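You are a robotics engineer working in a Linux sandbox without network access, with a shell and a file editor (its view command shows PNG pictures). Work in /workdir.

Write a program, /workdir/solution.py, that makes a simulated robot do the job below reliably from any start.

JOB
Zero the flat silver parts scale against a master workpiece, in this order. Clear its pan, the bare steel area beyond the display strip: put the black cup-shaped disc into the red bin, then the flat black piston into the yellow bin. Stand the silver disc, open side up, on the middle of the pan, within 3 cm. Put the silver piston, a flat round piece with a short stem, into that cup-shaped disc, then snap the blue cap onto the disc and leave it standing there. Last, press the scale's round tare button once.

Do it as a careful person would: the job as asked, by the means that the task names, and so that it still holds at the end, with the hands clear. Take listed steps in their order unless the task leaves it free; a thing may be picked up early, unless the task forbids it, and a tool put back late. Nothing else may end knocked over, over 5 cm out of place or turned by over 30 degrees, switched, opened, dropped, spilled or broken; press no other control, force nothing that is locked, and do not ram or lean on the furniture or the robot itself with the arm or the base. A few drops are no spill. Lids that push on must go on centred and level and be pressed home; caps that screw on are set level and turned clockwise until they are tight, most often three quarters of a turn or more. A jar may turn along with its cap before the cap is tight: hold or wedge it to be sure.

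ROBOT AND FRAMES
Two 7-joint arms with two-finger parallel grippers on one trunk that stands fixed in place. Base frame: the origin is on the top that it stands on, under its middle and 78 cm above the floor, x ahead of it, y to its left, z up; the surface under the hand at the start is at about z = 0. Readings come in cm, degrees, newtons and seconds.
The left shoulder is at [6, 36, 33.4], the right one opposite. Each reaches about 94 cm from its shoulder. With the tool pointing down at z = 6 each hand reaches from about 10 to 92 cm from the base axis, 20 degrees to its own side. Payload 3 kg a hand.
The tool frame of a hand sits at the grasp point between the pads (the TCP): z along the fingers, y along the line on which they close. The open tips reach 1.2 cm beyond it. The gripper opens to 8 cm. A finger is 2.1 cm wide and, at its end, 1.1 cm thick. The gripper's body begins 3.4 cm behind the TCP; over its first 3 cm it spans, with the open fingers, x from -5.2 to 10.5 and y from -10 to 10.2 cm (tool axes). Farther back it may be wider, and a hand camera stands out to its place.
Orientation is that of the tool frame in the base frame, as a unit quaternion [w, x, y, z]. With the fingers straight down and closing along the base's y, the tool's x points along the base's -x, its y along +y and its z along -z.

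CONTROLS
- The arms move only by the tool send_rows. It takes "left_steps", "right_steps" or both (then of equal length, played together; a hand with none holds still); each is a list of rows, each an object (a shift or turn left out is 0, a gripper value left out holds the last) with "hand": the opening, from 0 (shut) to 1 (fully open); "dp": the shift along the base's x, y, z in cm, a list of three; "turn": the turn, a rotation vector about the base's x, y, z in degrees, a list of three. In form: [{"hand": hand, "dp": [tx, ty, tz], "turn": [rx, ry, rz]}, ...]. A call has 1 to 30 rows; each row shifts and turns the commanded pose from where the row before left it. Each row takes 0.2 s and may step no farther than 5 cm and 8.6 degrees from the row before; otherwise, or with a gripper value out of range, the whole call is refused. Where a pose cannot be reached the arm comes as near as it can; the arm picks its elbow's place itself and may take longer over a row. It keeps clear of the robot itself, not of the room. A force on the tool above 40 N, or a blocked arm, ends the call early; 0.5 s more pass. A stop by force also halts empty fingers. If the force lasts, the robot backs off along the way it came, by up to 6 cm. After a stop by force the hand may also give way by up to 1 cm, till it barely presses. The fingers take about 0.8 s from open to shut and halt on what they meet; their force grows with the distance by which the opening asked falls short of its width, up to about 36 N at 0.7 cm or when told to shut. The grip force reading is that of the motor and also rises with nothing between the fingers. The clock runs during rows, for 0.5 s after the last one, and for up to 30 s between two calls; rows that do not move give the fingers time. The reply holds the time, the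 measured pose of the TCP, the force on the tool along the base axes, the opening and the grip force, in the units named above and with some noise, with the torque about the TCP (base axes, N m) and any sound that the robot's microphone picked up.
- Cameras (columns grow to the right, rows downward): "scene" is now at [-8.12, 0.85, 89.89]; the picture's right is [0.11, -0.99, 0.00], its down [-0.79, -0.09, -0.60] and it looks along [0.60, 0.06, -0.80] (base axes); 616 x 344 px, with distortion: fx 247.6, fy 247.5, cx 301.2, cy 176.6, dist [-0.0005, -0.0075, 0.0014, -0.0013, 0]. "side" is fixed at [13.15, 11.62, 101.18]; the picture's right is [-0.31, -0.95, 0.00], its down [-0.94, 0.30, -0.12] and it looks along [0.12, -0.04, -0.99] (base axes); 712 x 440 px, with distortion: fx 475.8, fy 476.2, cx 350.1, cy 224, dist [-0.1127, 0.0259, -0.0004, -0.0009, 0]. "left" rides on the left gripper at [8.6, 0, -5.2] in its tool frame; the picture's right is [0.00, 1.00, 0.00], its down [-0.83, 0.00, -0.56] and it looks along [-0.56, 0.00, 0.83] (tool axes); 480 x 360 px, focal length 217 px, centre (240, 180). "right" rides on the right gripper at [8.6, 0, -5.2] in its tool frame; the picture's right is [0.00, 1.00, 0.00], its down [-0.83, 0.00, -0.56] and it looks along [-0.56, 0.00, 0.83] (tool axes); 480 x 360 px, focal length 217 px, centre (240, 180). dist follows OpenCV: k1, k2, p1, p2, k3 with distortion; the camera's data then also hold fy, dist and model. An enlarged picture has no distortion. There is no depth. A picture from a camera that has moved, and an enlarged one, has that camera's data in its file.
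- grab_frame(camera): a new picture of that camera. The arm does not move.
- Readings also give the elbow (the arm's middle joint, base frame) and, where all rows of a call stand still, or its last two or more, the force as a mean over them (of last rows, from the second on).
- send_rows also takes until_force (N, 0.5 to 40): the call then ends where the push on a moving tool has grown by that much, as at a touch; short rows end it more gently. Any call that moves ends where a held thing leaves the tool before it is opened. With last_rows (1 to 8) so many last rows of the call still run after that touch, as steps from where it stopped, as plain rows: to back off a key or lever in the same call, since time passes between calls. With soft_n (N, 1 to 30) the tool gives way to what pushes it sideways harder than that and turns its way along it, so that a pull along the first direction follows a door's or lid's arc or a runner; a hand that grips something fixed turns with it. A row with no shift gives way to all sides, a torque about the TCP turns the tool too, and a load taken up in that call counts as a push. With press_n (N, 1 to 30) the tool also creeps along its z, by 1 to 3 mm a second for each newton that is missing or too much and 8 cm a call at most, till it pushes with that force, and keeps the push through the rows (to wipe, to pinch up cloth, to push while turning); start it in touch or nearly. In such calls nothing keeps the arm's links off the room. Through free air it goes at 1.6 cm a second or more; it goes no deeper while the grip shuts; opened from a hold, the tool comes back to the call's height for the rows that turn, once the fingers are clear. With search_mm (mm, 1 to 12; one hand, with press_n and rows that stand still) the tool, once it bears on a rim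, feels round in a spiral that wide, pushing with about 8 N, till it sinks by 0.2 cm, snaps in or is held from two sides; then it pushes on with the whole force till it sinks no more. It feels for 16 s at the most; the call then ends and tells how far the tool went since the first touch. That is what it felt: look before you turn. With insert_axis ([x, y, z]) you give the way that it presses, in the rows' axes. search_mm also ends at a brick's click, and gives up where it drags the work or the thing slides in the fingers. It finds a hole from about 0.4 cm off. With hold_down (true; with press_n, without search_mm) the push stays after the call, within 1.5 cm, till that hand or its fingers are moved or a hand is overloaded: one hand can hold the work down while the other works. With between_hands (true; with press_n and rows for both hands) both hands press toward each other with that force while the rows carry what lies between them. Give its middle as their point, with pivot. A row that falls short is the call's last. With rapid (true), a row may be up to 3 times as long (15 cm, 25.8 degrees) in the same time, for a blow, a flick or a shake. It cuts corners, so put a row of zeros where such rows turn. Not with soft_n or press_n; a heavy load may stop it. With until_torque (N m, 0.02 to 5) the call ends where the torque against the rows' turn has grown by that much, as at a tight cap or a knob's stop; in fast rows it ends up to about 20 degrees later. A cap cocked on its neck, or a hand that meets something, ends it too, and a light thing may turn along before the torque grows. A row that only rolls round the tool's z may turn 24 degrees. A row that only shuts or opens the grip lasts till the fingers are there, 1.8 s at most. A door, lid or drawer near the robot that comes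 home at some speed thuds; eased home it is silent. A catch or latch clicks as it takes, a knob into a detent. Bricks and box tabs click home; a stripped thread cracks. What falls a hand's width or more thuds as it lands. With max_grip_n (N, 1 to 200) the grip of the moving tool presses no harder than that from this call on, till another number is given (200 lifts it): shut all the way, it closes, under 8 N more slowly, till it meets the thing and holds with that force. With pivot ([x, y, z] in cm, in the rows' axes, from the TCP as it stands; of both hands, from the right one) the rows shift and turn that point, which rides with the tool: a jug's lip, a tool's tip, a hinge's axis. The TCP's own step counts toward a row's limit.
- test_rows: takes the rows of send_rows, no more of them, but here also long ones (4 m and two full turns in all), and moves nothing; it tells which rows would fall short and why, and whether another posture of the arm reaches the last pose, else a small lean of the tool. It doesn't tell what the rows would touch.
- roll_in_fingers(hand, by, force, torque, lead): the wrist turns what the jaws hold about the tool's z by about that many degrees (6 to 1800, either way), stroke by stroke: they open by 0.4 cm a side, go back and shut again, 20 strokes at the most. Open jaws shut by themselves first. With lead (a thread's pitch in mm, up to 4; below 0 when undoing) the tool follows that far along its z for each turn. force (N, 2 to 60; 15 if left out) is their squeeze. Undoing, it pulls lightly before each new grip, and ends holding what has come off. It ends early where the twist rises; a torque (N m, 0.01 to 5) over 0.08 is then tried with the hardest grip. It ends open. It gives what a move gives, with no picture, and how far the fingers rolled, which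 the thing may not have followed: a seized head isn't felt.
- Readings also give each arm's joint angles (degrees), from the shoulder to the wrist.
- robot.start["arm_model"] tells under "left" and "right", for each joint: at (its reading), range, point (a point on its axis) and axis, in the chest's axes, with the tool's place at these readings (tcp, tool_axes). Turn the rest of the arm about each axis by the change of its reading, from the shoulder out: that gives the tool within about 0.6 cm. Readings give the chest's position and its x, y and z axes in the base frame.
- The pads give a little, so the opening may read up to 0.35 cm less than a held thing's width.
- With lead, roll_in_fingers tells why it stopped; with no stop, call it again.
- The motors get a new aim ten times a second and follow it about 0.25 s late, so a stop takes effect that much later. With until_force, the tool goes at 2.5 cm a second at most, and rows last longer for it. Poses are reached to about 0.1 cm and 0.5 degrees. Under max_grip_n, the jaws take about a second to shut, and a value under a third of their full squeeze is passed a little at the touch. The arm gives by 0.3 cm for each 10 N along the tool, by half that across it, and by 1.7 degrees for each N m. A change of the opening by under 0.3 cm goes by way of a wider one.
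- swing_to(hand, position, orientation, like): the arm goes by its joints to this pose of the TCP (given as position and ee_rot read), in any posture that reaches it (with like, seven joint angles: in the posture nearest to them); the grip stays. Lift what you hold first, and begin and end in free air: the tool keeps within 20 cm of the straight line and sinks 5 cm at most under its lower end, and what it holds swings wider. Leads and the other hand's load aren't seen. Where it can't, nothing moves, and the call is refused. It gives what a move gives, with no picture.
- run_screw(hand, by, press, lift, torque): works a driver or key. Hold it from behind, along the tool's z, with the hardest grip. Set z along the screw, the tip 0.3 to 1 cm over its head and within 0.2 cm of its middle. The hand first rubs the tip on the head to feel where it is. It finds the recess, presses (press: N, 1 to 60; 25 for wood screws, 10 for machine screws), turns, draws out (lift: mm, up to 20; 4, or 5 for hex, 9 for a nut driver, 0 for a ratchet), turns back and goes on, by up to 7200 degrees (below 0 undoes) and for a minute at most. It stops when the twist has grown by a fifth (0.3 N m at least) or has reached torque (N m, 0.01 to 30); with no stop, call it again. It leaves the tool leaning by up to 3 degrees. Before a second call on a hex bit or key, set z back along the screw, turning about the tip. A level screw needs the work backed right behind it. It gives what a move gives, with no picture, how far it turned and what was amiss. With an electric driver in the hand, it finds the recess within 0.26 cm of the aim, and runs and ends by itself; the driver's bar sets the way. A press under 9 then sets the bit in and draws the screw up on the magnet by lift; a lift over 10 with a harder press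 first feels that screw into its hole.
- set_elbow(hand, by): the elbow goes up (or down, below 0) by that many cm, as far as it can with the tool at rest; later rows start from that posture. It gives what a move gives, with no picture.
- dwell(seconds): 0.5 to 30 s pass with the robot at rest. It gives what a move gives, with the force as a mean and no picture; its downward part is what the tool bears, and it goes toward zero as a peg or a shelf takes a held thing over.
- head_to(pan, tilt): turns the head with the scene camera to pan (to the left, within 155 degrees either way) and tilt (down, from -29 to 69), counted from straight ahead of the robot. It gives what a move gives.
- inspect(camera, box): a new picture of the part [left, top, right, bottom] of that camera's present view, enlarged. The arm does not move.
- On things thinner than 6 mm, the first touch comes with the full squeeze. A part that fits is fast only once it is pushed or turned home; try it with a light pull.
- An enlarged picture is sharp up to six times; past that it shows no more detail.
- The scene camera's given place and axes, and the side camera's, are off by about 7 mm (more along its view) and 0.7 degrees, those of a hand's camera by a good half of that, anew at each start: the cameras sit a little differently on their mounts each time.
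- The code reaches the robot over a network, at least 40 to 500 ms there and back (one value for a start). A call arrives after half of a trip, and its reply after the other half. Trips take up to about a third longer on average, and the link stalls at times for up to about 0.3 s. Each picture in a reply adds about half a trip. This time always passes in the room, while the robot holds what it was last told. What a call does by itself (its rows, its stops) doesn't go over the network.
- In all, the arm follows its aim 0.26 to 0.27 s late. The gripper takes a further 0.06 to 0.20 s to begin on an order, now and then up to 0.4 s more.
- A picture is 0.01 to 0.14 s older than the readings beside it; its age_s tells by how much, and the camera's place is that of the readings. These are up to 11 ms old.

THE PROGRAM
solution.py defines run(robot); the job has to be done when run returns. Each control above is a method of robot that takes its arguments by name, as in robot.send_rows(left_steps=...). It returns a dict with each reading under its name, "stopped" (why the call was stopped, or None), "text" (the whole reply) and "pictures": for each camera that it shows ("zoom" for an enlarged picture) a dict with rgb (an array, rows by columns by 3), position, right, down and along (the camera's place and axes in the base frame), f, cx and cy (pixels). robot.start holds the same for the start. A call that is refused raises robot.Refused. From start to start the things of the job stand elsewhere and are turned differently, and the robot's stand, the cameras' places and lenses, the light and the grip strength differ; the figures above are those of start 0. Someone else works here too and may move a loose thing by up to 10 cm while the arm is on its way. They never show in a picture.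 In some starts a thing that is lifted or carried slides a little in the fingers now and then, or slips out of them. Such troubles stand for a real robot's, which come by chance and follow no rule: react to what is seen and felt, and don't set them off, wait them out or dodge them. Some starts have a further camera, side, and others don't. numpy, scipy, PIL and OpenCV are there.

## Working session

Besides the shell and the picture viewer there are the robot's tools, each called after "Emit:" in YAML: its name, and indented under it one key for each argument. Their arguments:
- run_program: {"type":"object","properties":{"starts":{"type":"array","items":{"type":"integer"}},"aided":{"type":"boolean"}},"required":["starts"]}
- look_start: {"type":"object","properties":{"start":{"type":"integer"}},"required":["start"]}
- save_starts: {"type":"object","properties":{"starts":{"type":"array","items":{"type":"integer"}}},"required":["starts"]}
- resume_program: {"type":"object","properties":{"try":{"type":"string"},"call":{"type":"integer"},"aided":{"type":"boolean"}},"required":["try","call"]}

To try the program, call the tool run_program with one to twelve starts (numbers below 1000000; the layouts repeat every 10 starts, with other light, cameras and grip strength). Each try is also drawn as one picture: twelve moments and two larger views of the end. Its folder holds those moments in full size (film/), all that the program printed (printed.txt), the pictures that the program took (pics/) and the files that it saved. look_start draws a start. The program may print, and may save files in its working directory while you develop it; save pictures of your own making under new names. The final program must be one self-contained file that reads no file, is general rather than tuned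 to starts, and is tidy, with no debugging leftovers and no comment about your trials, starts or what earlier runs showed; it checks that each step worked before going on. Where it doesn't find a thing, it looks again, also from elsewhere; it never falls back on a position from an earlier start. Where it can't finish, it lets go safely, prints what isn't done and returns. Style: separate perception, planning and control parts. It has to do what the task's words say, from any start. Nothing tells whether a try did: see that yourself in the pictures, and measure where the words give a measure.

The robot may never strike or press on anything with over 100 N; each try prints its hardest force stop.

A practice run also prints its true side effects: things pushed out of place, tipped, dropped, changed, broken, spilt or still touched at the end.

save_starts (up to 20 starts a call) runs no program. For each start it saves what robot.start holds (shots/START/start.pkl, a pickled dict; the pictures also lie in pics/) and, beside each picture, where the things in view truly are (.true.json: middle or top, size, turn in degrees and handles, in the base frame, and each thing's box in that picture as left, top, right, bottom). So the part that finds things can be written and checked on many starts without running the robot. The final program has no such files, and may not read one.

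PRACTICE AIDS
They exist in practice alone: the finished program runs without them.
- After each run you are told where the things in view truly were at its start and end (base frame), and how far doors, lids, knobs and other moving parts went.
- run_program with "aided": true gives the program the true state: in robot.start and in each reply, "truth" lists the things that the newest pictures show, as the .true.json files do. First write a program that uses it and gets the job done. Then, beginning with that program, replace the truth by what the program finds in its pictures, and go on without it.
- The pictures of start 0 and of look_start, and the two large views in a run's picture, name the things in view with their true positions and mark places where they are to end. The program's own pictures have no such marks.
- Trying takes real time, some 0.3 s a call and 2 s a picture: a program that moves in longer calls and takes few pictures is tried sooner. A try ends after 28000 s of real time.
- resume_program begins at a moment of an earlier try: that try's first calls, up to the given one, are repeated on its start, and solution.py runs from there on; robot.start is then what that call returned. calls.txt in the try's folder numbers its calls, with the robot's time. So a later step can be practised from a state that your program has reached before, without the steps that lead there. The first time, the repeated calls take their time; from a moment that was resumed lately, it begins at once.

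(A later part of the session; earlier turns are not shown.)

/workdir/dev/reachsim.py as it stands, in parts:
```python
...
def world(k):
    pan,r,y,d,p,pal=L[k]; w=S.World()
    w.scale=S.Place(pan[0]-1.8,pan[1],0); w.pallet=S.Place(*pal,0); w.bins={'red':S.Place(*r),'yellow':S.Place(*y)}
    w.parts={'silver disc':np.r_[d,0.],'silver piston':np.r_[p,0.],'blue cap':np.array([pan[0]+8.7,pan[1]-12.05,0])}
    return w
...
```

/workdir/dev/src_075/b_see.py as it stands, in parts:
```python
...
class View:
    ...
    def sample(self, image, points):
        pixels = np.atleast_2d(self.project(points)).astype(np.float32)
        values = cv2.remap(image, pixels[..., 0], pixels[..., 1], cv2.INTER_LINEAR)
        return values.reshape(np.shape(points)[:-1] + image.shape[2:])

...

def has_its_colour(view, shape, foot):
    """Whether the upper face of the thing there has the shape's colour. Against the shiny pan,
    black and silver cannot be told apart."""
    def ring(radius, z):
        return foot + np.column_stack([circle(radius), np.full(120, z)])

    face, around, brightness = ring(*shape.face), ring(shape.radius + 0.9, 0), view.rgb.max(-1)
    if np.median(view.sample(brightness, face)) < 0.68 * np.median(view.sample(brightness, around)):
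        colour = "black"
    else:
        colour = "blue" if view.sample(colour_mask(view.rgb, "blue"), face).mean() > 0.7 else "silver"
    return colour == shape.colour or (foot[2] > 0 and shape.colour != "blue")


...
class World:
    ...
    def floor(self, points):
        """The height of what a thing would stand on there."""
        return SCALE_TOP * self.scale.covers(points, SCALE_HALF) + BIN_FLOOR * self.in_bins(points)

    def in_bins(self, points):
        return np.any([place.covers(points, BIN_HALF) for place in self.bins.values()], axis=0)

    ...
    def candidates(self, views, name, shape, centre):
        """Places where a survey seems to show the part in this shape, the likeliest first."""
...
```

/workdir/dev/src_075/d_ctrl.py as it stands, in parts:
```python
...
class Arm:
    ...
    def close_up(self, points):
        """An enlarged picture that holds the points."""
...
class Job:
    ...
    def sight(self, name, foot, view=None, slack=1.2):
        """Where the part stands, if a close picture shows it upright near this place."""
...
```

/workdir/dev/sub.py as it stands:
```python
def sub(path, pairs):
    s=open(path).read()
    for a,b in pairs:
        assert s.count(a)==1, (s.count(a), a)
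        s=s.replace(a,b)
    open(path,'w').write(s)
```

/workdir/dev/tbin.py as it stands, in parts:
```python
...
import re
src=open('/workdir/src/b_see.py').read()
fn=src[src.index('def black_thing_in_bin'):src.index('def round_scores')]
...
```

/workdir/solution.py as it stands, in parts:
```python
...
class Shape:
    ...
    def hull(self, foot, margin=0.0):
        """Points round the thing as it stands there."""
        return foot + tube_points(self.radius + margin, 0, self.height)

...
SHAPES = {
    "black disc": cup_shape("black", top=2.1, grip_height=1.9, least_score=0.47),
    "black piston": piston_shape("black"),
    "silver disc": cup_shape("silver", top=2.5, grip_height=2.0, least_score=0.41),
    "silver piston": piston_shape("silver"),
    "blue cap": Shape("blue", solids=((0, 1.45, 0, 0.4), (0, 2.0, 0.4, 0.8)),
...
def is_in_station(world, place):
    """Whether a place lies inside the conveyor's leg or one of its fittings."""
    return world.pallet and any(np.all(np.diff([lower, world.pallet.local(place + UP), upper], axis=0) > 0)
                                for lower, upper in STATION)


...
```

```bash
cd /workdir && sed -n 1,420p src/d_ctrl.py
```

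```text
# ======================================================================================
# Control
# ======================================================================================

GRIP_FORCE = 25
ATTEMPTS = 6
MOST_OFF_MIDDLE = {"silver disc": 2.0, "capped disc": 2.6}      # farther off, it is stood on the pan anew
PARKED = {side: Pose(np.array([34.0, 57.0 * sign, 42.0]), 20.0 * sign) for side, sign in OUTWARD.items()}
PARKED_JOINTS = [-37, -40, 0, 141, 0, 78, -17]
VANTAGES = ((31, 0, 28), (53, 4, 36), (38, 20, 30), (38, -18, 30), (24, 0, 26), (40, 4, 38), (60, -6, 38))


class Setback(Exception):
    """A step did not go as planned; it may be tried again."""


class Arm:
    """One arm with its fingers and its camera."""

    def __init__(self, robot, side, readings):
        self.robot, self.side, self.readings = robot, side, readings
        self.mount = None       # the camera's mount error, once it has been measured
        self.targets_tried = []     # the parts on which it was tried to measure it
        self.load = None
        self.sounds = []

    def reading(self, name):
        return self.readings[f"{self.side}_{name}"]

    @property
    def point(self):
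        return np.array(self.reading("position"), float)

    @property
    def opening(self):
        return max(self.reading("grip_width"), 0.0)

    @property
    def axes(self):
        """The tool's axes, from the joint angles, which are read more finely than its quaternion."""
        model, turn = self.robot.start["arm_model"][self.side], Rotation.identity()
        for axis, at, now in zip(model["axis"], model["at"], self.reading("joint angles")):
            turn = turn * Rotation.from_rotvec(np.multiply(axis, now - at) / np.linalg.norm(axis), degrees=True)
        return np.transpose(self.readings["chest axes"]) @ turn.as_matrix() @ np.transpose(model["tool_axes"])

    @property
    def pose(self):
        axes, middle = self.axes, bearing(self.side, self.point) - 45 * OUTWARD[self.side]
        yaw = np.degrees(np.arctan2(-axes[0, 1], axes[1, 1]))
        pitch = np.degrees(np.arctan2(-axes[2, 0], -axes[2, 2]))
        return Pose(self.point, middle + (yaw - middle + 180) % 360 - 180, pitch)

    @property
    def contorted(self):
        """Whether the shoulder has wound itself up to near the end of its travel."""
        return np.abs(self.reading("joint angles")[:3]).max() > 135

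    def call(self, control, **arguments):
        """Call one of the robot's controls, and keep its readings and what it heard."""
        try:
            reply = control(**arguments)
        except self.robot.Refused as refusal:
            self.readings.update(self.robot.dwell(seconds=0.5))
            raise Setback(f"a move was refused ({refusal})") from refusal
        self.readings.update(reply)
        self.sounds += [line for line in reply["text"].splitlines() if line.startswith("heard")]
        LOG("J", self.side, np.round(self.reading("joint angles")).astype(int).tolist(), self.point.round(1).tolist())
        return reply

    def send(self, rows, **options):
        """Play rows; gives why they were stopped, or None."""
        for first in range(0, len(rows), 30):
            reply = self.call(self.robot.send_rows, **{f"{self.side}_steps": rows[first:first + 30]}, **options)
            if reply["stopped"] and "as much as was asked" not in reply["stopped"] or "out of reach" in reply["text"]: LOG("TEXT", reply["stopped"], [l for l in reply["text"].splitlines() if "reach" in l or "heard" in l], self.point, self.opening)  # LOG
            if reply["stopped"] or "out of reach" in reply["text"]:
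                return reply["stopped"]
        return None

    def rows_through(self, poses, most_shift=4.5, most_turn=8.0):
        """Rows that lead from the present pose through poses."""
        rows, point, axes = [], self.point, self.axes
        for pose in poses:
            shift, turn = pose.point - point, Rotation.from_matrix(pose.axes @ axes.T).as_rotvec(degrees=True)
            count = int(max(np.linalg.norm(shift) / most_shift, np.linalg.norm(turn) / most_turn)) + 1
            rows += [{"dp": (shift / count).tolist(), "turn": (turn / count).tolist()}] * count
            point, axes = pose.point, pose.axes
        return rows

    def can_follow(self, poses):
        """Ask the robot whether the arm reaches all the poses."""
        samples = [poses[k] for k in np.unique(np.linspace(0, len(poses) - 1, 30).round().astype(int))]
        try:
            verdict = self.robot.test_rows(**{f"{self.side}_steps": self.rows_through(samples, np.inf, np.inf)})["text"]
        except self.robot.Refused:
            return False
        if "every row is in reach" not in verdict: LOG("TEST", self.side, poses[-1], verdict[:400].replace("\n", " "))  # LOG
        return "every row is in reach" in verdict

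    def follow(self, poses):
        """Go through poses; tells whether the last one was reached."""
        stopped = self.send(self.rows_through(poses) + [{}, {}])
        self.check_load()
        if stopped:
            raise Setback(f"the {self.side} arm was stopped ({stopped})")
        return np.linalg.norm(self.point - poses[-1].point) < 0.6

    def move(self, pose):
        if not self.follow(sweep(self.pose, pose)):
            raise Setback(f"the {self.side} arm fell short")

    def ease(self, poses, force, step=0.1):
        """Go slowly through poses until something pushes back; tells whether something did."""
        stopped = self.send(self.rows_through(poses, step, 2.0), until_force=force)
        self.check_load()
        return bool(stopped)

    def feel(self, shift, force, step=0.1):
        """Shift slowly until something pushes back; tells whether something did."""
        count = int(np.linalg.norm(shift) / step) + 1
        stopped = self.send([{"dp": (np.asarray(shift) / count).tolist()}] * count, until_force=force)
        self.check_load()
        return bool(stopped)

    def unwind(self):
        """Rise, and swing by the joints into the parking pose with the arm untwisted."""
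        self.send(self.rows_through([self.pose.raised_to(30)]))
        parked = PARKED[self.side]
        self.call(self.robot.swing_to, hand=self.side, position=parked.point.tolist(), like=PARKED_JOINTS,
                  orientation=np.roll(Rotation.from_matrix(parked.axes).as_quat(), 1).tolist())
        self.check_load()

    def grip(self, width):
        self.send([{"hand": float(np.clip(width / 8, 0, 1))}, {}], max_grip_n=GRIP_FORCE)

    def check_load(self):
        if self.load and (self.opening < 0.5 * self.load.width or "left the" in self.readings["text"]):
            name, self.load = self.load.name, None
            raise Setback(f"the {name} slipped out of the fingers")

    def held(self):
        """The foot and the axis of the load, in the base frame."""
        return self.point + self.axes @ self.load.foot, self.axes @ self.load.axis

    def view(self, picture, with_load=True):
        """A picture of the hand's camera as a view, in which the hand and its load are hidden."""
        margin = 0.35 if self.mount is None else 0.05
        hidden = [box_points(np.subtract(lower, margin), np.add(upper, margin), 9)
                  for lower, upper in (PALM, *finger_boxes(self.opening))]
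        if self.load and with_load:
            hidden.append(self.load.foot + 1.08 * (self.load.points() - self.load.foot))
        return View(picture, np.zeros(6) if self.mount is None else self.mount,
                    [self.point + points @ self.axes.T for points in hidden])

    def picture(self):
        return self.view(self.robot.grab_frame(camera=self.side)["pictures"][self.side])

    def enlarged(self, box):
        return self.view(self.robot.inspect(camera=self.side, box=[int(round(v)) for v in box])["pictures"]["zoom"])

    def close_up(self, points):
        """An enlarged picture that holds the points."""
        lens = self.robot.start["pictures"][self.side]
        size = np.array(lens["rgb"].shape[1::-1])
        axes = dict(zip(("right", "down", "along"), np.array(CAMERA_AXES) @ self.axes.T))
        pixels = self.view({**lens, **axes, "position": self.point + self.axes @ CAMERA_PLACE}).project(points)
        half = size / 2 * np.clip((np.ptp(pixels, axis=0) / size).max(), 1 / 6, 1)
        middle = np.clip((pixels.min(0) + pixels.max(0)) / 2, half, size - half)
        return self.enlarged([*(middle - half), *(middle + half)])

    def survey(self, in_detail):
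        """The camera's whole view and, in detail, its four quarters enlarged."""
        whole = self.picture()
        height, width = whole.rgb.shape[:2]
        return [whole] + [self.enlarged([x * width, y * height, (x + 0.55) * width, (y + 0.55) * height])
                          for x in (0, 0.45) for y in (0, 0.35) if in_detail]


class Job:
    """The steps of the job. One arm works at a time; the other is parked."""

    def __init__(self, robot):
        readings = dict(robot.start)
        self.arms = {side: Arm(robot, side, readings) for side in SHOULDERS}
        self.arm = self.arms["right"]
        self.world = World()
        self.tare_strokes, self.tare_clicked = 0, False

    def heard(self, sound):
        return any(sound in line for arm in self.arms.values() for line in arm.sounds)

    # ---- moving about ----

    def take_route(self, goal, lowest, onward):
        """Follow the first free route that the arm can reach all along; tells whether the hand got there."""
        arm = self.arm
        trip = (arm.side, self.world, arm.opening, arm.load, arm.pose, goal, lowest)
        for route in itertools.chain(itertools.islice(plan_routes(*trip), 20), plan_detours(*trip)):
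            if arm.can_follow(route + sweep(goal, onward or goal)):
                return arm.follow([pose for k, pose in enumerate(route) if pose.point[2] < 24 or k % 2] + [goal])
        LOG("no way", arm.pose, goal)
        return False

    def reach(self, goal, lowest=TRAVEL_HEIGHT, onward=None):
        """Try for a pose by a free way, such that the arm can go on from there to the pose `onward`."""
        arrived = self.take_route(goal, lowest, onward)
        if not arrived and self.arm.contorted:
            LOG("UNWIND")
            self.arm.unwind()
            arrived = self.take_route(goal, max(lowest, TRAVEL_HEIGHT), onward)
        if not arrived:
            self.world.unreached.append((self.arm.side, goal))
        return arrived

    def travel(self, goal, lowest=TRAVEL_HEIGHT, onward=None):
        if not self.reach(goal, lowest, onward):
            raise Setback(f"the {self.arm.side} hand did not get to its place")

    def park(self):
        self.travel(PARKED[self.arm.side], lowest=14)

    def use(self, side):
        """Go on with this arm."""
        if side != self.arm.side:
            self.park()
            self.arm = self.arms[side]

    def side_costs(self):
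        """What it costs to go on with each arm."""
        return {side: 3.0 * (side != self.arm.side) for side in SHOULDERS}

    # ---- looking ----

    def sight(self, name, foot, view=None, slack=1.2):
        """Where the part stands, if a close picture shows it upright near this place."""
        shape = SHAPES[name]
        view = view or self.arm.close_up(shape.hull(foot, slack))
        view = view.behind(self.world.screens(foot, view.origin))
        rough = self.arm.mount is None
        seen = fit_round(view, shape, foot, slack=slack, depth=1.5 if rough else 0.3)
        LOG("sight", name, foot.round(2), "->", seen.foot.round(2), round(seen.score, 2))
        if seen.score < shape.least_score or abs(seen.foot[2] - foot[2]) > (2.5 if rough else 0.8):
            return None
        return settled(view, shape, seen, foot[2])

    def spot(self, name, views, centre):
        """Pick the part out of a survey and confirm it in a close picture."""
        shape = SHAPES[name]
        for foot in self.world.candidates(views, name, shape, centre)[:3]:
            view = self.arm.close_up(shape.hull(foot, 1.2))
            foot = self.sight(name, foot, view)
            if foot is not None and has_its_colour(view, shape, foot) and not is_in_station(self.world, foot):
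                self.world.parts[name] = np.r_[foot[:2], self.world.floor(foot)]
                return

    def go_round(self, point):
        """Bring the camera to two sides of a point in turn, as far as they can be reached."""
        arm = self.arm
        for turn in (25, -65):
            yaw = bearing(arm.side, point) + turn * OUTWARD[arm.side]
            pose = plan_look(arm.side, self.world, point, yaw, arm.opening, HOVER)
            if pose is not None and self.reach(pose):
                yield pose

    def examine(self, name, place):
        """Look closely, from two sides, whether the part stands or lies near this place, and note it if so."""
        world, shape = self.world, SHAPES[name].tipped
        world.forget(name)
        views = [self.arm.close_up(shape.hull(place, 1.8)) for _ in self.go_round(place + UP)]
        if len(views) < 2:
            return
        feet = [self.sight(name, place, view, slack=1.5) for view in views]
        if all(foot is not None for foot in feet):
            world.parts[name] = np.mean(feet, axis=0)
            return
        seen = fit_any_way(views, shape, place, slack=1.5)
        LOG("any way", name, place.round(1), seen.foot.round(2), seen.axis.round(2), round(seen.score, 2))
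        DUMP("any", name, [(view.picture, view.mount, view.hidden) for view in views], place, seen.foot, seen.axis, seen.score)  # LOG
        if seen.score > 0.3 and is_open_ground(world, seen.foot):
            world.parts[name] = seen.foot
            if seen.tilt > 8:
                world.tipped[name] = seen.axis

    def spot_tipped(self, name, views, centre):
        """Examine whatever in a survey might be the part lying some other way up."""
        lumps = self.world.candidates(views, name, SHAPES[name].tipped, centre)
        for place in [place for place in lumps if is_open_ground(self.world, place)][:3]:
            if name not in self.world.parts:
                self.examine(name, place)

    def search(self, names=(), near=None):
        """Survey from one place after another until the fixtures and the named parts are found.
        A part that was lost `near` a place may have tipped."""
        world = self.world

        def missing():
            return [name for name in names if name not in world.parts] + world.missing()

        for name in names:
            world.forget(name)
        nearby = () if near is None else ((near[0], near[1], 24), (near[0] + 8, near[1] - 6, 30))
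        for vantage in nearby + VANTAGES:
            pose = plan_survey(self.arm.side, world, vantage)
            if pose is None or not self.reach(pose, lowest=20):
                continue
            views, centre = self.arm.survey(in_detail=not set(names) <= set(world.parts)), pose.point[:2]
            world.note_fixtures(views, centre)
            for spot, name in itertools.product((self.spot, self.spot_tipped) if nearby else (self.spot,), names):
                if world.scale and name not in world.parts:
                    spot(name, views, centre)
            LOG("survey", vantage, world.scale, world.pallet, world.bins, {k: v.round(1).tolist() for k, v in world.parts.items()})
            if not missing():
                return
        raise Setback(f"cannot find the {', '.join(missing())}")

    def watch_fixtures(self):
        """Check in passing that the bins and the scale stand where they stood; tells whether one had to be sought."""
        world, view = self.world, self.arm.picture()
        if any(np.linalg.norm(view.origin - place) < 3 for place in world.misleading):
            return False
        before = world.fixtures()
        for colour in world.follow_bins(view):
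            del world.bins[colour]
        if world.follow_scale(view):
            world.scale = None
        gone = world.missing()
        if gone:
            LOG("gone", gone)
            self.search(near=before[gone[0]].middle)
            if all(flat_distance(before[name].middle, world.fixtures()[name].middle) < 1.5 for name in gone):
                world.misleading.append(view.origin)
        return bool(gone)

    def look_from_above(self, point, distance=HOVER + 2):
        pose = plan_look(self.arm.side, self.world, point, self.arm.pose.yaw, self.arm.opening, distance)
        if pose is None:
            raise Setback("there is no free place to look from")
        self.travel(pose)

    def locate(self, name, near):
        """Find a part again: first where it should be, then wherever it is."""
        foot = None if name in self.world.tipped else self.world.parts.get(name)
        if foot is not None:
            self.look_from_above(foot + SHAPES[name].height * UP)
            foot = self.sight(name, foot, slack=1.5)
        if foot is None:
            self.search([name], near)
        else:
            self.world.parts[name] = foot

    def calibrate(self):
        """Measure the mount error of the arm's camera by looking at one part from several sides."""
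        arm, world, looks = self.arm, self.world, []
        arm.grip(6)
        name, poses = plan_camera_check(arm.side, world, arm.opening, arm.targets_tried)
        shape, foot, yaws = SHAPES[name], world.parts[name], []
        arm.targets_tried.append(name)
        for pose in filter(self.reach, poses):
            view = arm.close_up(shape.hull(foot, 1.5))
            seen = fit_round(view.behind(world.screens(foot, view.origin)), shape, foot, slack=2.4, depth=1.8)
            if seen.score < shape.least_score:
                self.search([name], near=foot)
                raise Setback(f"the {name} was not where it had been seen")
            looks.append((view.picture, (seen.foot + shape.face[1] * UP - view.origin) @ view.axes))
            yaws.append(pose.yaw)
        if len(looks) < 5 or np.ptp(yaws) < 80:
            raise Setback("there is too little room to check the camera")
        mount, misfits = fit_mount(looks, foot[2] + shape.face[1])
        LOG("calibrated", name, arm.side, mount[:3].round(2), np.degrees(mount[3:]).round(2), (10 * misfits).round(2))
        if np.sort(misfits)[-2] > 0.07:
            raise Setback("the looks for checking the camera do not agree")
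        arm.mount = mount

    # ---- handling ----

    def take(self, name, spots, tilt=0):
        """Grasp a part in a way that suits the spots where it is to go. One that has to stand is first set upright."""
        world = self.world
        for _ in range(ATTEMPTS):
            if name not in world.parts:
                self.search([name], near=self.arm.point)
            if name in world.tipped:
                self.pick_up_tipped(name)
                if SHAPES[name].colour == "black":
                    return
                self.put_aside(tilt=0)
                self.examine(name, world.parts[name])
                continue
            expected, grasp = world.parts[name], plan_grasp(world, name, spots(), tilt, self.side_costs())
            LOG("plan", name, grasp and (grasp.side, grasp.pose, grasp.opening))
            if grasp is None:
                self.search([name], near=expected)
                raise Setback(f"there is no room to grasp the {name}")
            self.use(grasp.side)
            if self.arm.mount is None:
                self.calibrate()
            self.arm.grip(grasp.opening)
            if not self.reach(grasp.pose.backed(HOVER), onward=grasp.pose) or self.watch_fixtures():
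                continue
            foot = self.sight(name, expected)
            if foot is None:
                self.search([name], near=expected)
                if flat_distance(world.parts[name], expected) < 1 and name not in world.tipped:
                    self.examine(name, expected)
                continue
            world.parts[name], grasp = foot, grasp.shifted(foot - expected)
            if grasp.is_free(world, foot):
                self.pick_up(name, grasp)
                return
        raise Setback(f"could not get at the {name}")

    def pick_up(self, name, grasp):
        """From above a standing part: go down, take a last look, and shut the fingers on it."""
        arm, shape, expected = self.arm, SHAPES[name], self.world.parts[name]
        self.approach(grasp, shape.height + FINGER_TIP + 0.6 - shape.grip_height, step=0.5)
        foot = self.sight(name, expected, slack=0.5)
        if foot is None:
            self.back_off(grasp, f"the {name} was no longer under the fingers")
        self.close_on(grasp.shifted(foot - expected))
        arm.load = replace(grasp.load, foot=(foot - arm.point) @ arm.axes * [1, 0, 1], axis=UP @ arm.axes)
        self.world.forget(name)
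```

```bash
cd /workdir && sed -n 420,812p src/d_ctrl.py
```

```text
        self.world.forget(name)

    def pick_up_tipped(self, name):
        """Take a tipped part across its waist."""
        grasp = plan_pickup(self.world, name, self.side_costs())
        LOG("plan tipped", name, grasp and (grasp.side, grasp.pose, round(grasp.load.upright_pitch)))
        self.world.forget(name)
        if grasp is None:
            raise Setback(f"there is no room to pick up the tipped {name}")
        self.use(grasp.side)
        self.arm.grip(grasp.opening)
        self.travel(grasp.pose.backed(HOVER), onward=grasp.pose)
        self.close_on(grasp)
        self.arm.load = grasp.load

    def approach(self, grasp, short, step):
        """Go in along the tool to `short` before the grasp, minding what the hand meets."""
        goal = grasp.pose.backed(short)
        if self.arm.ease([goal], 4, step) and self.arm.point[2] > goal.point[2] + 0.2:
            self.world.unreached.append((grasp.side, goal))
            self.back_off(grasp, f"the hand met something on its way to the {grasp.load.name}")

    def close_on(self, grasp):
        """Go in to the grasp, shut the fingers, and check that they hold something of the right width."""
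        self.approach(grasp, 0, step=0.25)
        too_low = grasp.pose.point[2] - self.arm.point[2]
        if too_low > 0.06:
            self.arm.send([{"dp": [0, 0, too_low]}, {}])
            LOG("raised", round(too_low, 2), (self.arm.point - grasp.pose.point).round(2))
        self.arm.grip(0)
        LOG("gripped", grasp.load.name, self.arm.opening, (self.arm.point - grasp.pose.point).round(2))
        if abs(self.arm.opening - grasp.load.width + 0.1) > 0.35:
            self.arm.grip(grasp.opening)
            self.back_off(grasp, f"the fingers did not get hold of the {grasp.load.name}")

    def back_off(self, grasp, reason):
        self.arm.move(grasp.pose.backed(HOVER))
        raise Setback(reason)

    def measure_load(self, also=np.zeros((0, 3))):
        """See how the part sits in the fingers, in a picture that also holds these points; gives the picture."""
        arm, name = self.arm, self.arm.load.name
        shape, (foot, axis) = SHAPES[name], arm.held()
        picture = arm.close_up(np.vstack([shape.hull(foot, 0.5), shape.hull(foot - MOST_SLIDE * axis), also])).picture
        view = arm.view(picture, with_load=False)
        seen = fit_round(view, shape, foot, axis, slack=1.4, depth=1.2, tilts=[arm.axes[:, 1]])
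        DUMP("load", name, picture, arm.mount, arm.point, arm.axes, arm.opening, foot, axis)  # LOG
        LOG("load", name, ((seen.foot - foot) @ arm.axes).round(2), round(seen.tilt, 1), round(seen.score, 2))
        if seen.score < shape.least_score - 0.07:
            raise Setback(f"cannot see how the {name} sits in the fingers")
        arm.load = replace(arm.load, foot=(seen.foot - arm.point) @ arm.axes, axis=seen.axis @ arm.axes)
        return picture

    def carry(self, spots, above=MOST_SLIDE + 0.3, tilt=0):
        """Bring the load to a height over the best of the spots; gives the pose in which it would rest there."""
        arm = self.arm
        for _ in range(ATTEMPTS):
            _, pose = plan_release(arm.side, self.world, arm.load, spots, arm.pose.yaw, tilt)
            if pose is None:
                break
            if self.reach(pose.shifted(above * UP), min(arm.point[2], pose.point[2]) + 0.7, pose):
                return pose
        raise Setback(f"there is no room to put the {arm.load.name} down")

    def let_go(self):
        arm = self.arm
        arm.load = None
        arm.grip(arm.opening + 1.0)
        arm.move(arm.pose.backed(3))

    def set_down(self, pose):
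        """Lower the load until it rests on something, a little below the pose at most, and let go."""
        arm = self.arm
        if not arm.feel(pose.point + 0.8 * UP - arm.point, 3, step=0.3):
            arm.feel(-1.1 * UP, 3)
        LOG("set down", (arm.point - pose.point).round(2), pose)
        name, foot = arm.load.name, arm.held()[0]
        if arm.point[2] > pose.point[2] + MOST_SLIDE + 0.2:
            self.world.taken.append(foot)
            arm.move(arm.pose.shifted(1.5 * UP))
            raise Setback(f"the {name} met something on its way down")
        self.world.parts[name] = np.r_[foot[:2], self.world.floor(foot)]
        self.let_go()

    def put_aside(self, tilt=20):
        """Stand whatever is held on the nearest free place."""
        if self.arm.load:
            self.set_down(self.carry(free_spots(self.world, self.arm.held()[0]), tilt=tilt))

    def insert(self, name):
        """Take a part to the silver disc, lead it into the bore, and let go."""
        world, disc, depth = self.world, SHAPES["silver disc"], ENTRIES[name].depth

        def spots():
            return [(0.0, world.parts["silver disc"] + disc.height * UP)]

        self.take(name, spots)
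        arm = self.arm
        for _ in range(ATTEMPTS):
            pose, cup = self.carry(spots()), world.parts["silver disc"]
            picture = self.measure_load(also=cup + tube_points(3.0, 2, 2.5))
            seen = fit_round(arm.view(picture), disc, cup, slack=1.3)
            LOG("cup", (seen.foot - cup).round(3), round(seen.score, 2))
            if seen.score < disc.least_score - 0.1:
                world.taken.append(world.forget("silver disc"))
                raise Setback("the silver disc is no longer in its place")
            world.parts["silver disc"], mouth = seen.foot, seen.foot + disc.height * UP
            way = plan_entry(arm.side, world, arm.load, mouth, pose.yaw)
            arm.move(way[0])
            blocked = arm.ease(way, 3.5, step=0.14)
            foot = arm.held()[0]
            LOG("entry", name, round(way[0].pitch - way[-1].pitch), (foot - mouth).round(2), arm.readings["stopped"] and arm.readings["stopped"][:18])
            fingers_allow = arm.load.foot @ -arm.load.axis - FINGER_TIP + 0.05
            if self.heard("snap") or mouth[2] - foot[2] > (0.55 if blocked else 0.3) * min(depth, fingers_allow):
                world.parts["silver disc"] = np.r_[foot[:2], cup[2]]
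                return self.let_go()
            arm.move(arm.pose.shifted(1.2 * UP))
        raise Setback(f"the {name} does not go into the silver disc")

    def rest_fingers_over(self, point, opening=0):
        """Bring the fingers over a point that they are to press; gives the pose in which they would touch it."""
        side, pose = plan_press(self.world, point, opening, self.side_costs())
        if pose is None:
            raise Setback("there is no room to press")
        self.use(side)
        self.arm.grip(4)
        self.travel(pose.backed(HOVER), onward=pose)
        return pose

    # ---- the steps of the job ----

    def look_round(self):
        """Raise both hands, park the left one, and find everything."""
        for side in ("right", "left"):
            self.arm = self.arms[side]
            self.arm.move(self.arm.pose.raised_to(32))
        self.use("right")
        self.search(["blue cap", "black disc", "black piston", "silver disc", "silver piston"])

    def is_in_bin(self, name, colour):
        """Look for the part in the bin and, if it is not seen there, wherever it is."""
        world, lost_at = self.world, self.arm.point
        self.look_from_above(world.bins[colour].middle, distance=15)
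        self.watch_fixtures()
        place, foot = world.bins[colour], world.forget(name)
        if foot is not None:
            foot = self.sight(name, foot, slack=2.0)
        if foot is None:
            foot = black_thing_in_bin(self.arm.close_up(place.middle + tube_points(9, 0, BIN_TOP)), place)
        if foot is None:
            self.search([name], near=lost_at)
        else:
            world.parts[name] = foot
        return world.bins[colour].covers(world.parts[name], BIN_HALF, -0.5)

    def put_in_bin(self, name, colour):
        """Set a black part down in its bin, and look that it is there."""
        world = self.world

        def spots():
            return bin_spots(world.bins[colour])

        may_be_in = name not in world.parts or world.bins[colour].covers(world.parts[name], BIN_HALF)
        if may_be_in and self.is_in_bin(name, colour):
            return
        self.take(name, spots, tilt=20)
        for _ in range(ATTEMPTS):
            planned = world.bins[colour].middle
            pose = self.carry(spots(), BIN_TOP + MOST_SLIDE + 0.3, tilt=20)
            if not self.watch_fixtures() and flat_distance(planned, world.bins[colour].middle) < 1.0:
                LOG("bin pose", pose, self.arm.side)
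                self.set_down(pose)
                if self.is_in_bin(name, colour):
                    return
                break
        raise Setback(f"the {name} is not in the {colour} bin")

    def is_on_pan(self, name, within):
        """Look whether the part stands on the middle of the pan."""
        self.locate(name, near=self.world.pan_middle())
        self.watch_fixtures()
        off = flat_distance(self.world.parts[name], self.world.pan_middle())
        LOG("on pan", name, round(off, 2))
        return off < within and name not in self.world.tipped

    def stand_on_pan(self, name):
        """Stand the part on the middle of the pan, and look that it is there."""
        world = self.world

        def spots():
            return [(0.0, world.pan_middle())]

        self.take(name, spots)
        for _ in range(ATTEMPTS):
            pose = self.carry(spots())
            self.measure_load()
            if not self.watch_fixtures() and abs(self.arm.load.upright_pitch - pose.pitch) < 6:
                self.set_down(self.arm.load.pose_for(world.pan_middle(), pose.yaw, pose.pitch))
                if self.is_on_pan(name, 1.5):
                    return
                break
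        raise Setback(f"the {name} is not on the middle of the pan")

    def keep_on_pan(self, name):
        if not self.is_on_pan(name, MOST_OFF_MIDDLE[name]):
            self.stand_on_pan(name)

    def look_on_disc(self, name, most_sunk):
        """Note the part's place if it lies on the silver disc's rim."""
        rim = self.world.parts["silver disc"] + SHAPES["silver disc"].height * UP
        view = self.arm.close_up(SHAPES[name].hull(rim, 1.5))
        seen = fit_round(view, SHAPES[name], rim - 0.2 * UP, slack=1.8, depth=0.5, tilts=np.eye(3)[:2])
        LOG("on disc", name, (seen.foot - rim).round(2), round(seen.tilt, 1), round(seen.score, 2))
        if seen.score > 0.56 and seen.foot[2] > rim[2] - most_sunk:
            self.world.parts[name] = seen.foot
            return seen
        return None

    def sees_piston_in(self, cup):
        """Whether a picture from here shows the piston down on the floor of the disc at this place."""
        seen = fit_round(self.arm.close_up(SHAPES["silver disc"].hull(cup, 0.2)), SEATED_PISTON, cup, slack=0.15)
        LOG("seated", (seen.foot - cup).round(2), round(seen.score, 2))
        return seen.score > SEATED_PISTON.least_score

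    def press_into_bore(self):
        """Press one finger into the silver disc; gives how far over the disc's foot its tip came to rest."""
        cup, disc = self.world.parts["silver disc"], SHAPES["silver disc"]
        pose = self.rest_fingers_over(cup + disc.height * UP, opening=4)
        arm = self.arm
        arm.move(pose.backed(2.2))
        arm.ease([pose.backed(-1.1)], 3)
        if arm.point[2] < pose.point[2] + 1.0:
            arm.ease([pose.backed(-1.1)], 30)
        height = disc.height + arm.point[2] - pose.point[2]
        LOG("poked", height.round(2), arm.reading("wrist_force"))
        arm.move(pose.backed(3))
        return height

    def piston_is_seated(self):
        """Look whether the piston lies on the disc's floor. Where that is not seen, feel for its stem,
        which also presses down a piston that has jammed in the bore at a slant."""
        for _ in range(ATTEMPTS):
            self.keep_on_pan("silver disc")
            cup = self.world.parts["silver disc"]
            if self.sees_piston_in(cup) or any(self.sees_piston_in(cup) for _ in self.go_round(cup + 3 * UP)):
                return True
            if self.look_on_disc("silver piston", 0.25):
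                return False
            proud = self.press_into_bore() - SEATED_PISTON.face[1]
            if proud < 0.12:
                return proud > -0.2
        return False

    def put_piston_in(self):
        """Put the silver piston into the disc, unless it has already fallen in, and check it."""
        if {"silver piston", "silver disc"} <= set(self.world.parts) or not self.piston_is_seated():
            self.insert("silver piston")
            if not self.piston_is_seated():
                raise Setback("the silver piston does not lie in the disc")

    def cap_lies_flat(self):
        """Look whether the cap lies level and centred on the disc, with its plug in the bore."""
        world = self.world
        if "silver disc" in world.parts:
            self.look_from_above(world.parts["silver disc"] + 3 * UP)
            seen = self.look_on_disc("blue cap", 0.8)
            if seen:
                sunk = seen.foot[2] - world.parts["silver disc"][2] < CAP_SEAT + 0.25
                if sunk and seen.tilt < 3.5:
                    world.parts["silver disc"] = np.r_[seen.foot[:2], world.parts["silver disc"][2]]
                return sunk and seen.tilt < 3.5
        if not self.heard("snap"):
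            self.keep_on_pan("silver disc")
        return False

    def lay_cap_on(self):
        """Lay the cap on the disc, unless it already lies there, and check it."""
        name, world = "blue cap", self.world
        untouched = {name, "silver disc"} <= set(world.parts) and world.parts[name][2] < CAP_SEAT
        if untouched or not self.cap_lies_flat():
            self.insert(name)
            if not self.cap_lies_flat():
                raise Setback("the blue cap does not lie flat on the disc")

    def press_cap(self):
        """Press the cap with the shut fingers till it is heard to snap."""
        pose = self.rest_fingers_over(self.world.parts["silver disc"] + SHAPES["capped disc"].height * UP)
        arm = self.arm
        arm.grip(0)
        arm.move(pose.shifted(0.6 * UP))
        for force in (16, 24, 32):
            if not arm.feel(-2.0 * UP, force) or self.heard("snap"):
                break
        LOG("pressed", force, (arm.point - pose.point).round(2), arm.reading("wrist_force"), arm.sounds)
        arm.move(pose.backed(3))
        arm.grip(5)
        if not self.heard("snap"):
            raise Setback("the blue cap has not snapped on")

    def snap_cap_on(self):
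        """Snap the cap onto the disc, and look that the two stand on the middle of the pan."""
        if not self.heard("snap"):
            self.lay_cap_on()
            self.press_cap()
        self.world.join_parts()
        self.keep_on_pan("capped disc")

    def click_tare(self):
        """Press the tare button in one light stroke, and listen for its click. A further stroke is firmer."""
        world, name = self.world, "tare button"
        button = world.scale.point(TARE_BUTTON, SCALE_TOP)
        pose = self.rest_fingers_over(button + SHAPES[name].height * UP)
        if self.arm.mount is None:
            self.calibrate()
            self.travel(pose.backed(HOVER))
        arm, foot = self.arm, self.sight(name, button)
        if foot is None:
            world.scale = None
            self.search()
            self.keep_on_pan("capped disc")
            raise Setback("the tare button is not where it was seen")
        pose = pose.shifted(foot - button)
        arm.grip(0)
        arm.move(pose.shifted(1.2 * UP))
        arm.move(pose.shifted(0.6 * UP))
        arm.sounds.clear()
        force = 1.8 + 0.7 * self.tare_strokes
        self.tare_strokes += 1
        arm.send([{"dp": [0, 0, -0.05]}] * 26 + [{"dp": [0, 0, 0.3]}] * 2, until_force=force, last_rows=2)
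        LOG("tare", arm.readings["stopped"], arm.sounds, (arm.point - pose.point).round(2))
        self.tare_clicked = any("click" in line for line in arm.sounds)
        arm.move(pose.backed(3))
        arm.grip(6)

    def scale_reads_zero(self):
        display = self.world.scale.point(DISPLAY, SCALE_TOP)
        self.look_from_above(display, distance=12)
        self.watch_fixtures()
        return display_reads_zero(self.arm.close_up(display + tube_points(4, 0, 0)), self.world.scale)

    def tare(self):
        """Press the tare button, but not again once a stroke has worked; then look at the pan and the display."""
        if not (self.tare_clicked or self.tare_strokes and self.scale_reads_zero()):
            self.click_tare()
        self.keep_on_pan("capped disc")
        if not self.scale_reads_zero():
            raise Setback("the scale does not read zero")

    # ---- the whole job ----

    def attempt(self, step):
        """Do a step, trying again after a setback or any other fault; tells whether it was done."""
        for _ in range(ATTEMPTS):
            try:
                if step != self.look_round and self.world.missing():
                    self.search()
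                self.put_aside()
                step()
                return True
            except Exception as fault:
                print(f"{type(fault).__name__}: {fault}.")
                LOG("SETBACK", fault, self.arm.point, self.arm.readings["clock"], "" if isinstance(fault, Setback) else __import__("traceback").format_exc())
        return False

    def lower_and_let_go(self):
        if self.arm.load:
            self.arm.feel(-self.arm.held()[0][2] * UP, 3, step=0.3)
            self.let_go()

    def withdraw(self):
        """Let go of whatever is still held and take the hand clear."""
        for action in (self.put_aside, self.lower_and_let_go, self.park):
            try:
                action()
            except Exception as fault:
                print(f"While withdrawing: {fault}.")

    def run(self):
        """Do the steps in their order, as far as they succeed, and tell what is left."""
        steps = (("look round", self.look_round),
                 ("put the black disc into the red bin", lambda: self.put_in_bin("black disc", "red")),
                 ("put the black piston into the yellow bin", lambda: self.put_in_bin("black piston", "yellow")),
                 ("stand the silver disc on the pan", lambda: self.stand_on_pan("silver disc")),
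                 ("put the silver piston into the disc", self.put_piston_in),
                 ("snap the blue cap on", self.snap_cap_on),
                 ("press the tare button", self.tare))
        undone = [text for text, _ in itertools.dropwhile(lambda step: self.attempt(step[1]), steps)]
        self.withdraw()
        print(f"Not done: {'; '.join(undone)}." if undone else "Done.")


def run(robot):
    Job(robot).run()
```

```bash
cd /workdir && python - <<'EOF'
exec(open('dev/sub.py').read())
sub('src/b_see.py', [('''def has_its_colour(view, shape, foot):
    """Whether the upper face of the thing there has the shape's colour. Against the shiny pan,
    black and silver cannot be told apart."""
''','''def has_its_colour(view, shape, foot, in_bin):
    """Whether the upper face of the thing there has the shape's colour. Against the shiny pan, black and silver
    cannot be told apart; on the table, silver may mirror something dark."""
'''),
('''    if np.median(view.sample(brightness, face)) < 0.68 * np.median(view.sample(brightness, around)):
''','''    dark = 0.5 if shape.colour == "silver" and not in_bin else 0.68
    if np.median(view.sample(brightness, face)) < dark * np.median(view.sample(brightness, around)):
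''')])
sub('src/d_ctrl.py', [('''        shape = SHAPES[name]
        for foot in self.world.candidates(views, name, shape, centre)[:3]:
            view = self.arm.close_up(shape.hull(foot, 1.2))
            foot = self.sight(name, foot, view)
            if foot is not None and has_its_colour(view, shape, foot) and not is_in_station(self.world, foot):
                self.world.parts[name] = np.r_[foot[:2], self.world.floor(foot)]
                return
''','''        world, shape = self.world, SHAPES[name]
        for foot in world.candidates(views, name, shape, centre)[:3]:
            view = self.arm.close_up(shape.hull(foot, 1.2))
            foot = self.sight(name, foot, view)
            if foot is None or is_in_station(world, foot):
                continue
            if has_its_colour(view, shape, foot, world.in_bins(foot)):
                world.parts[name] = np.r_[foot[:2], world.floor(foot)]
                return
''')])
EOF
python build.py final && python dev/lint.py solution.py; diff solution.py dev/final_075.py; cat dev/mont.py; ls runs | tail -14
```

```text
no docstring: ['__init__', 'refine', 'misfits', '__init__', '__init__', 'merit']
568,570c568,570
< def has_its_colour(view, shape, foot, in_bin):
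<     """Whether the upper face of the thing there has the shape's colour. Against the shiny pan, black and silver
<     cannot be told apart; on the table, silver may mirror something dark."""
---
> def has_its_colour(view, shape, foot):
>     """Whether the upper face of the thing there has the shape's colour. Against the shiny pan,
>     black and silver cannot be told apart."""
575,576c575
<     dark = 0.5 if shape.colour == "silver" and not in_bin else 0.68
<     if np.median(view.sample(brightness, face)) < dark * np.median(view.sample(brightness, around)):
---
>     if np.median(view.sample(brightness, face)) < 0.68 * np.median(view.sample(brightness, around)):
1423,1424c1422,1423
<         world, shape = self.world, SHAPES[name]
<         for foot in world.candidates(views, name, shape, centre)[:3]:
---
>         shape = SHAPES[name]
>         for foot in self.world.candidates(views, name, shape, centre)[:3]:
1427,1430c1426,1427
<             if foot is None or is_in_station(world, foot):
<                 continue
<             if has_its_colour(view, shape, foot, world.in_bins(foot)):
<                 world.parts[name] = np.r_[foot[:2], world.floor(foot)]
---
>             if foot is not None and has_its_colour(view, shape, foot) and not is_in_station(self.world, foot):
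>                 self.world.parts[name] = np.r_[foot[:2], self.world.floor(foot)]
import sys
from PIL import Image, ImageDraw
out=sys.argv[1]; cols=int(sys.argv[2]); fs=sys.argv[3:]
ims=[Image.open(f).convert('RGB') for f in fs]
w=min(max(i.size[0] for i in ims),1900//cols); h=int(w*max(i.size[1]/i.size[0] for i in ims))
M=Image.new('RGB',(w*cols,h*((len(ims)+cols-1)//cols)))
for k,(i,f) in enumerate(zip(ims,fs)):
    i=i.resize((w,int(w*i.size[1]/i.size[0])),Image.LANCZOS); ImageDraw.Draw(i).text((3,3),f[-32:],fill=(255,255,0)); M.paste(i,((k%cols)*w,(k//cols)*h))
M.save(out)
073_start186
074_start186
075_start191
075_start192
075_start193
075_start194
075_start195
075_start196
075_start197
075_start198
075_start199
075_start200
075_start201
075_start202
```

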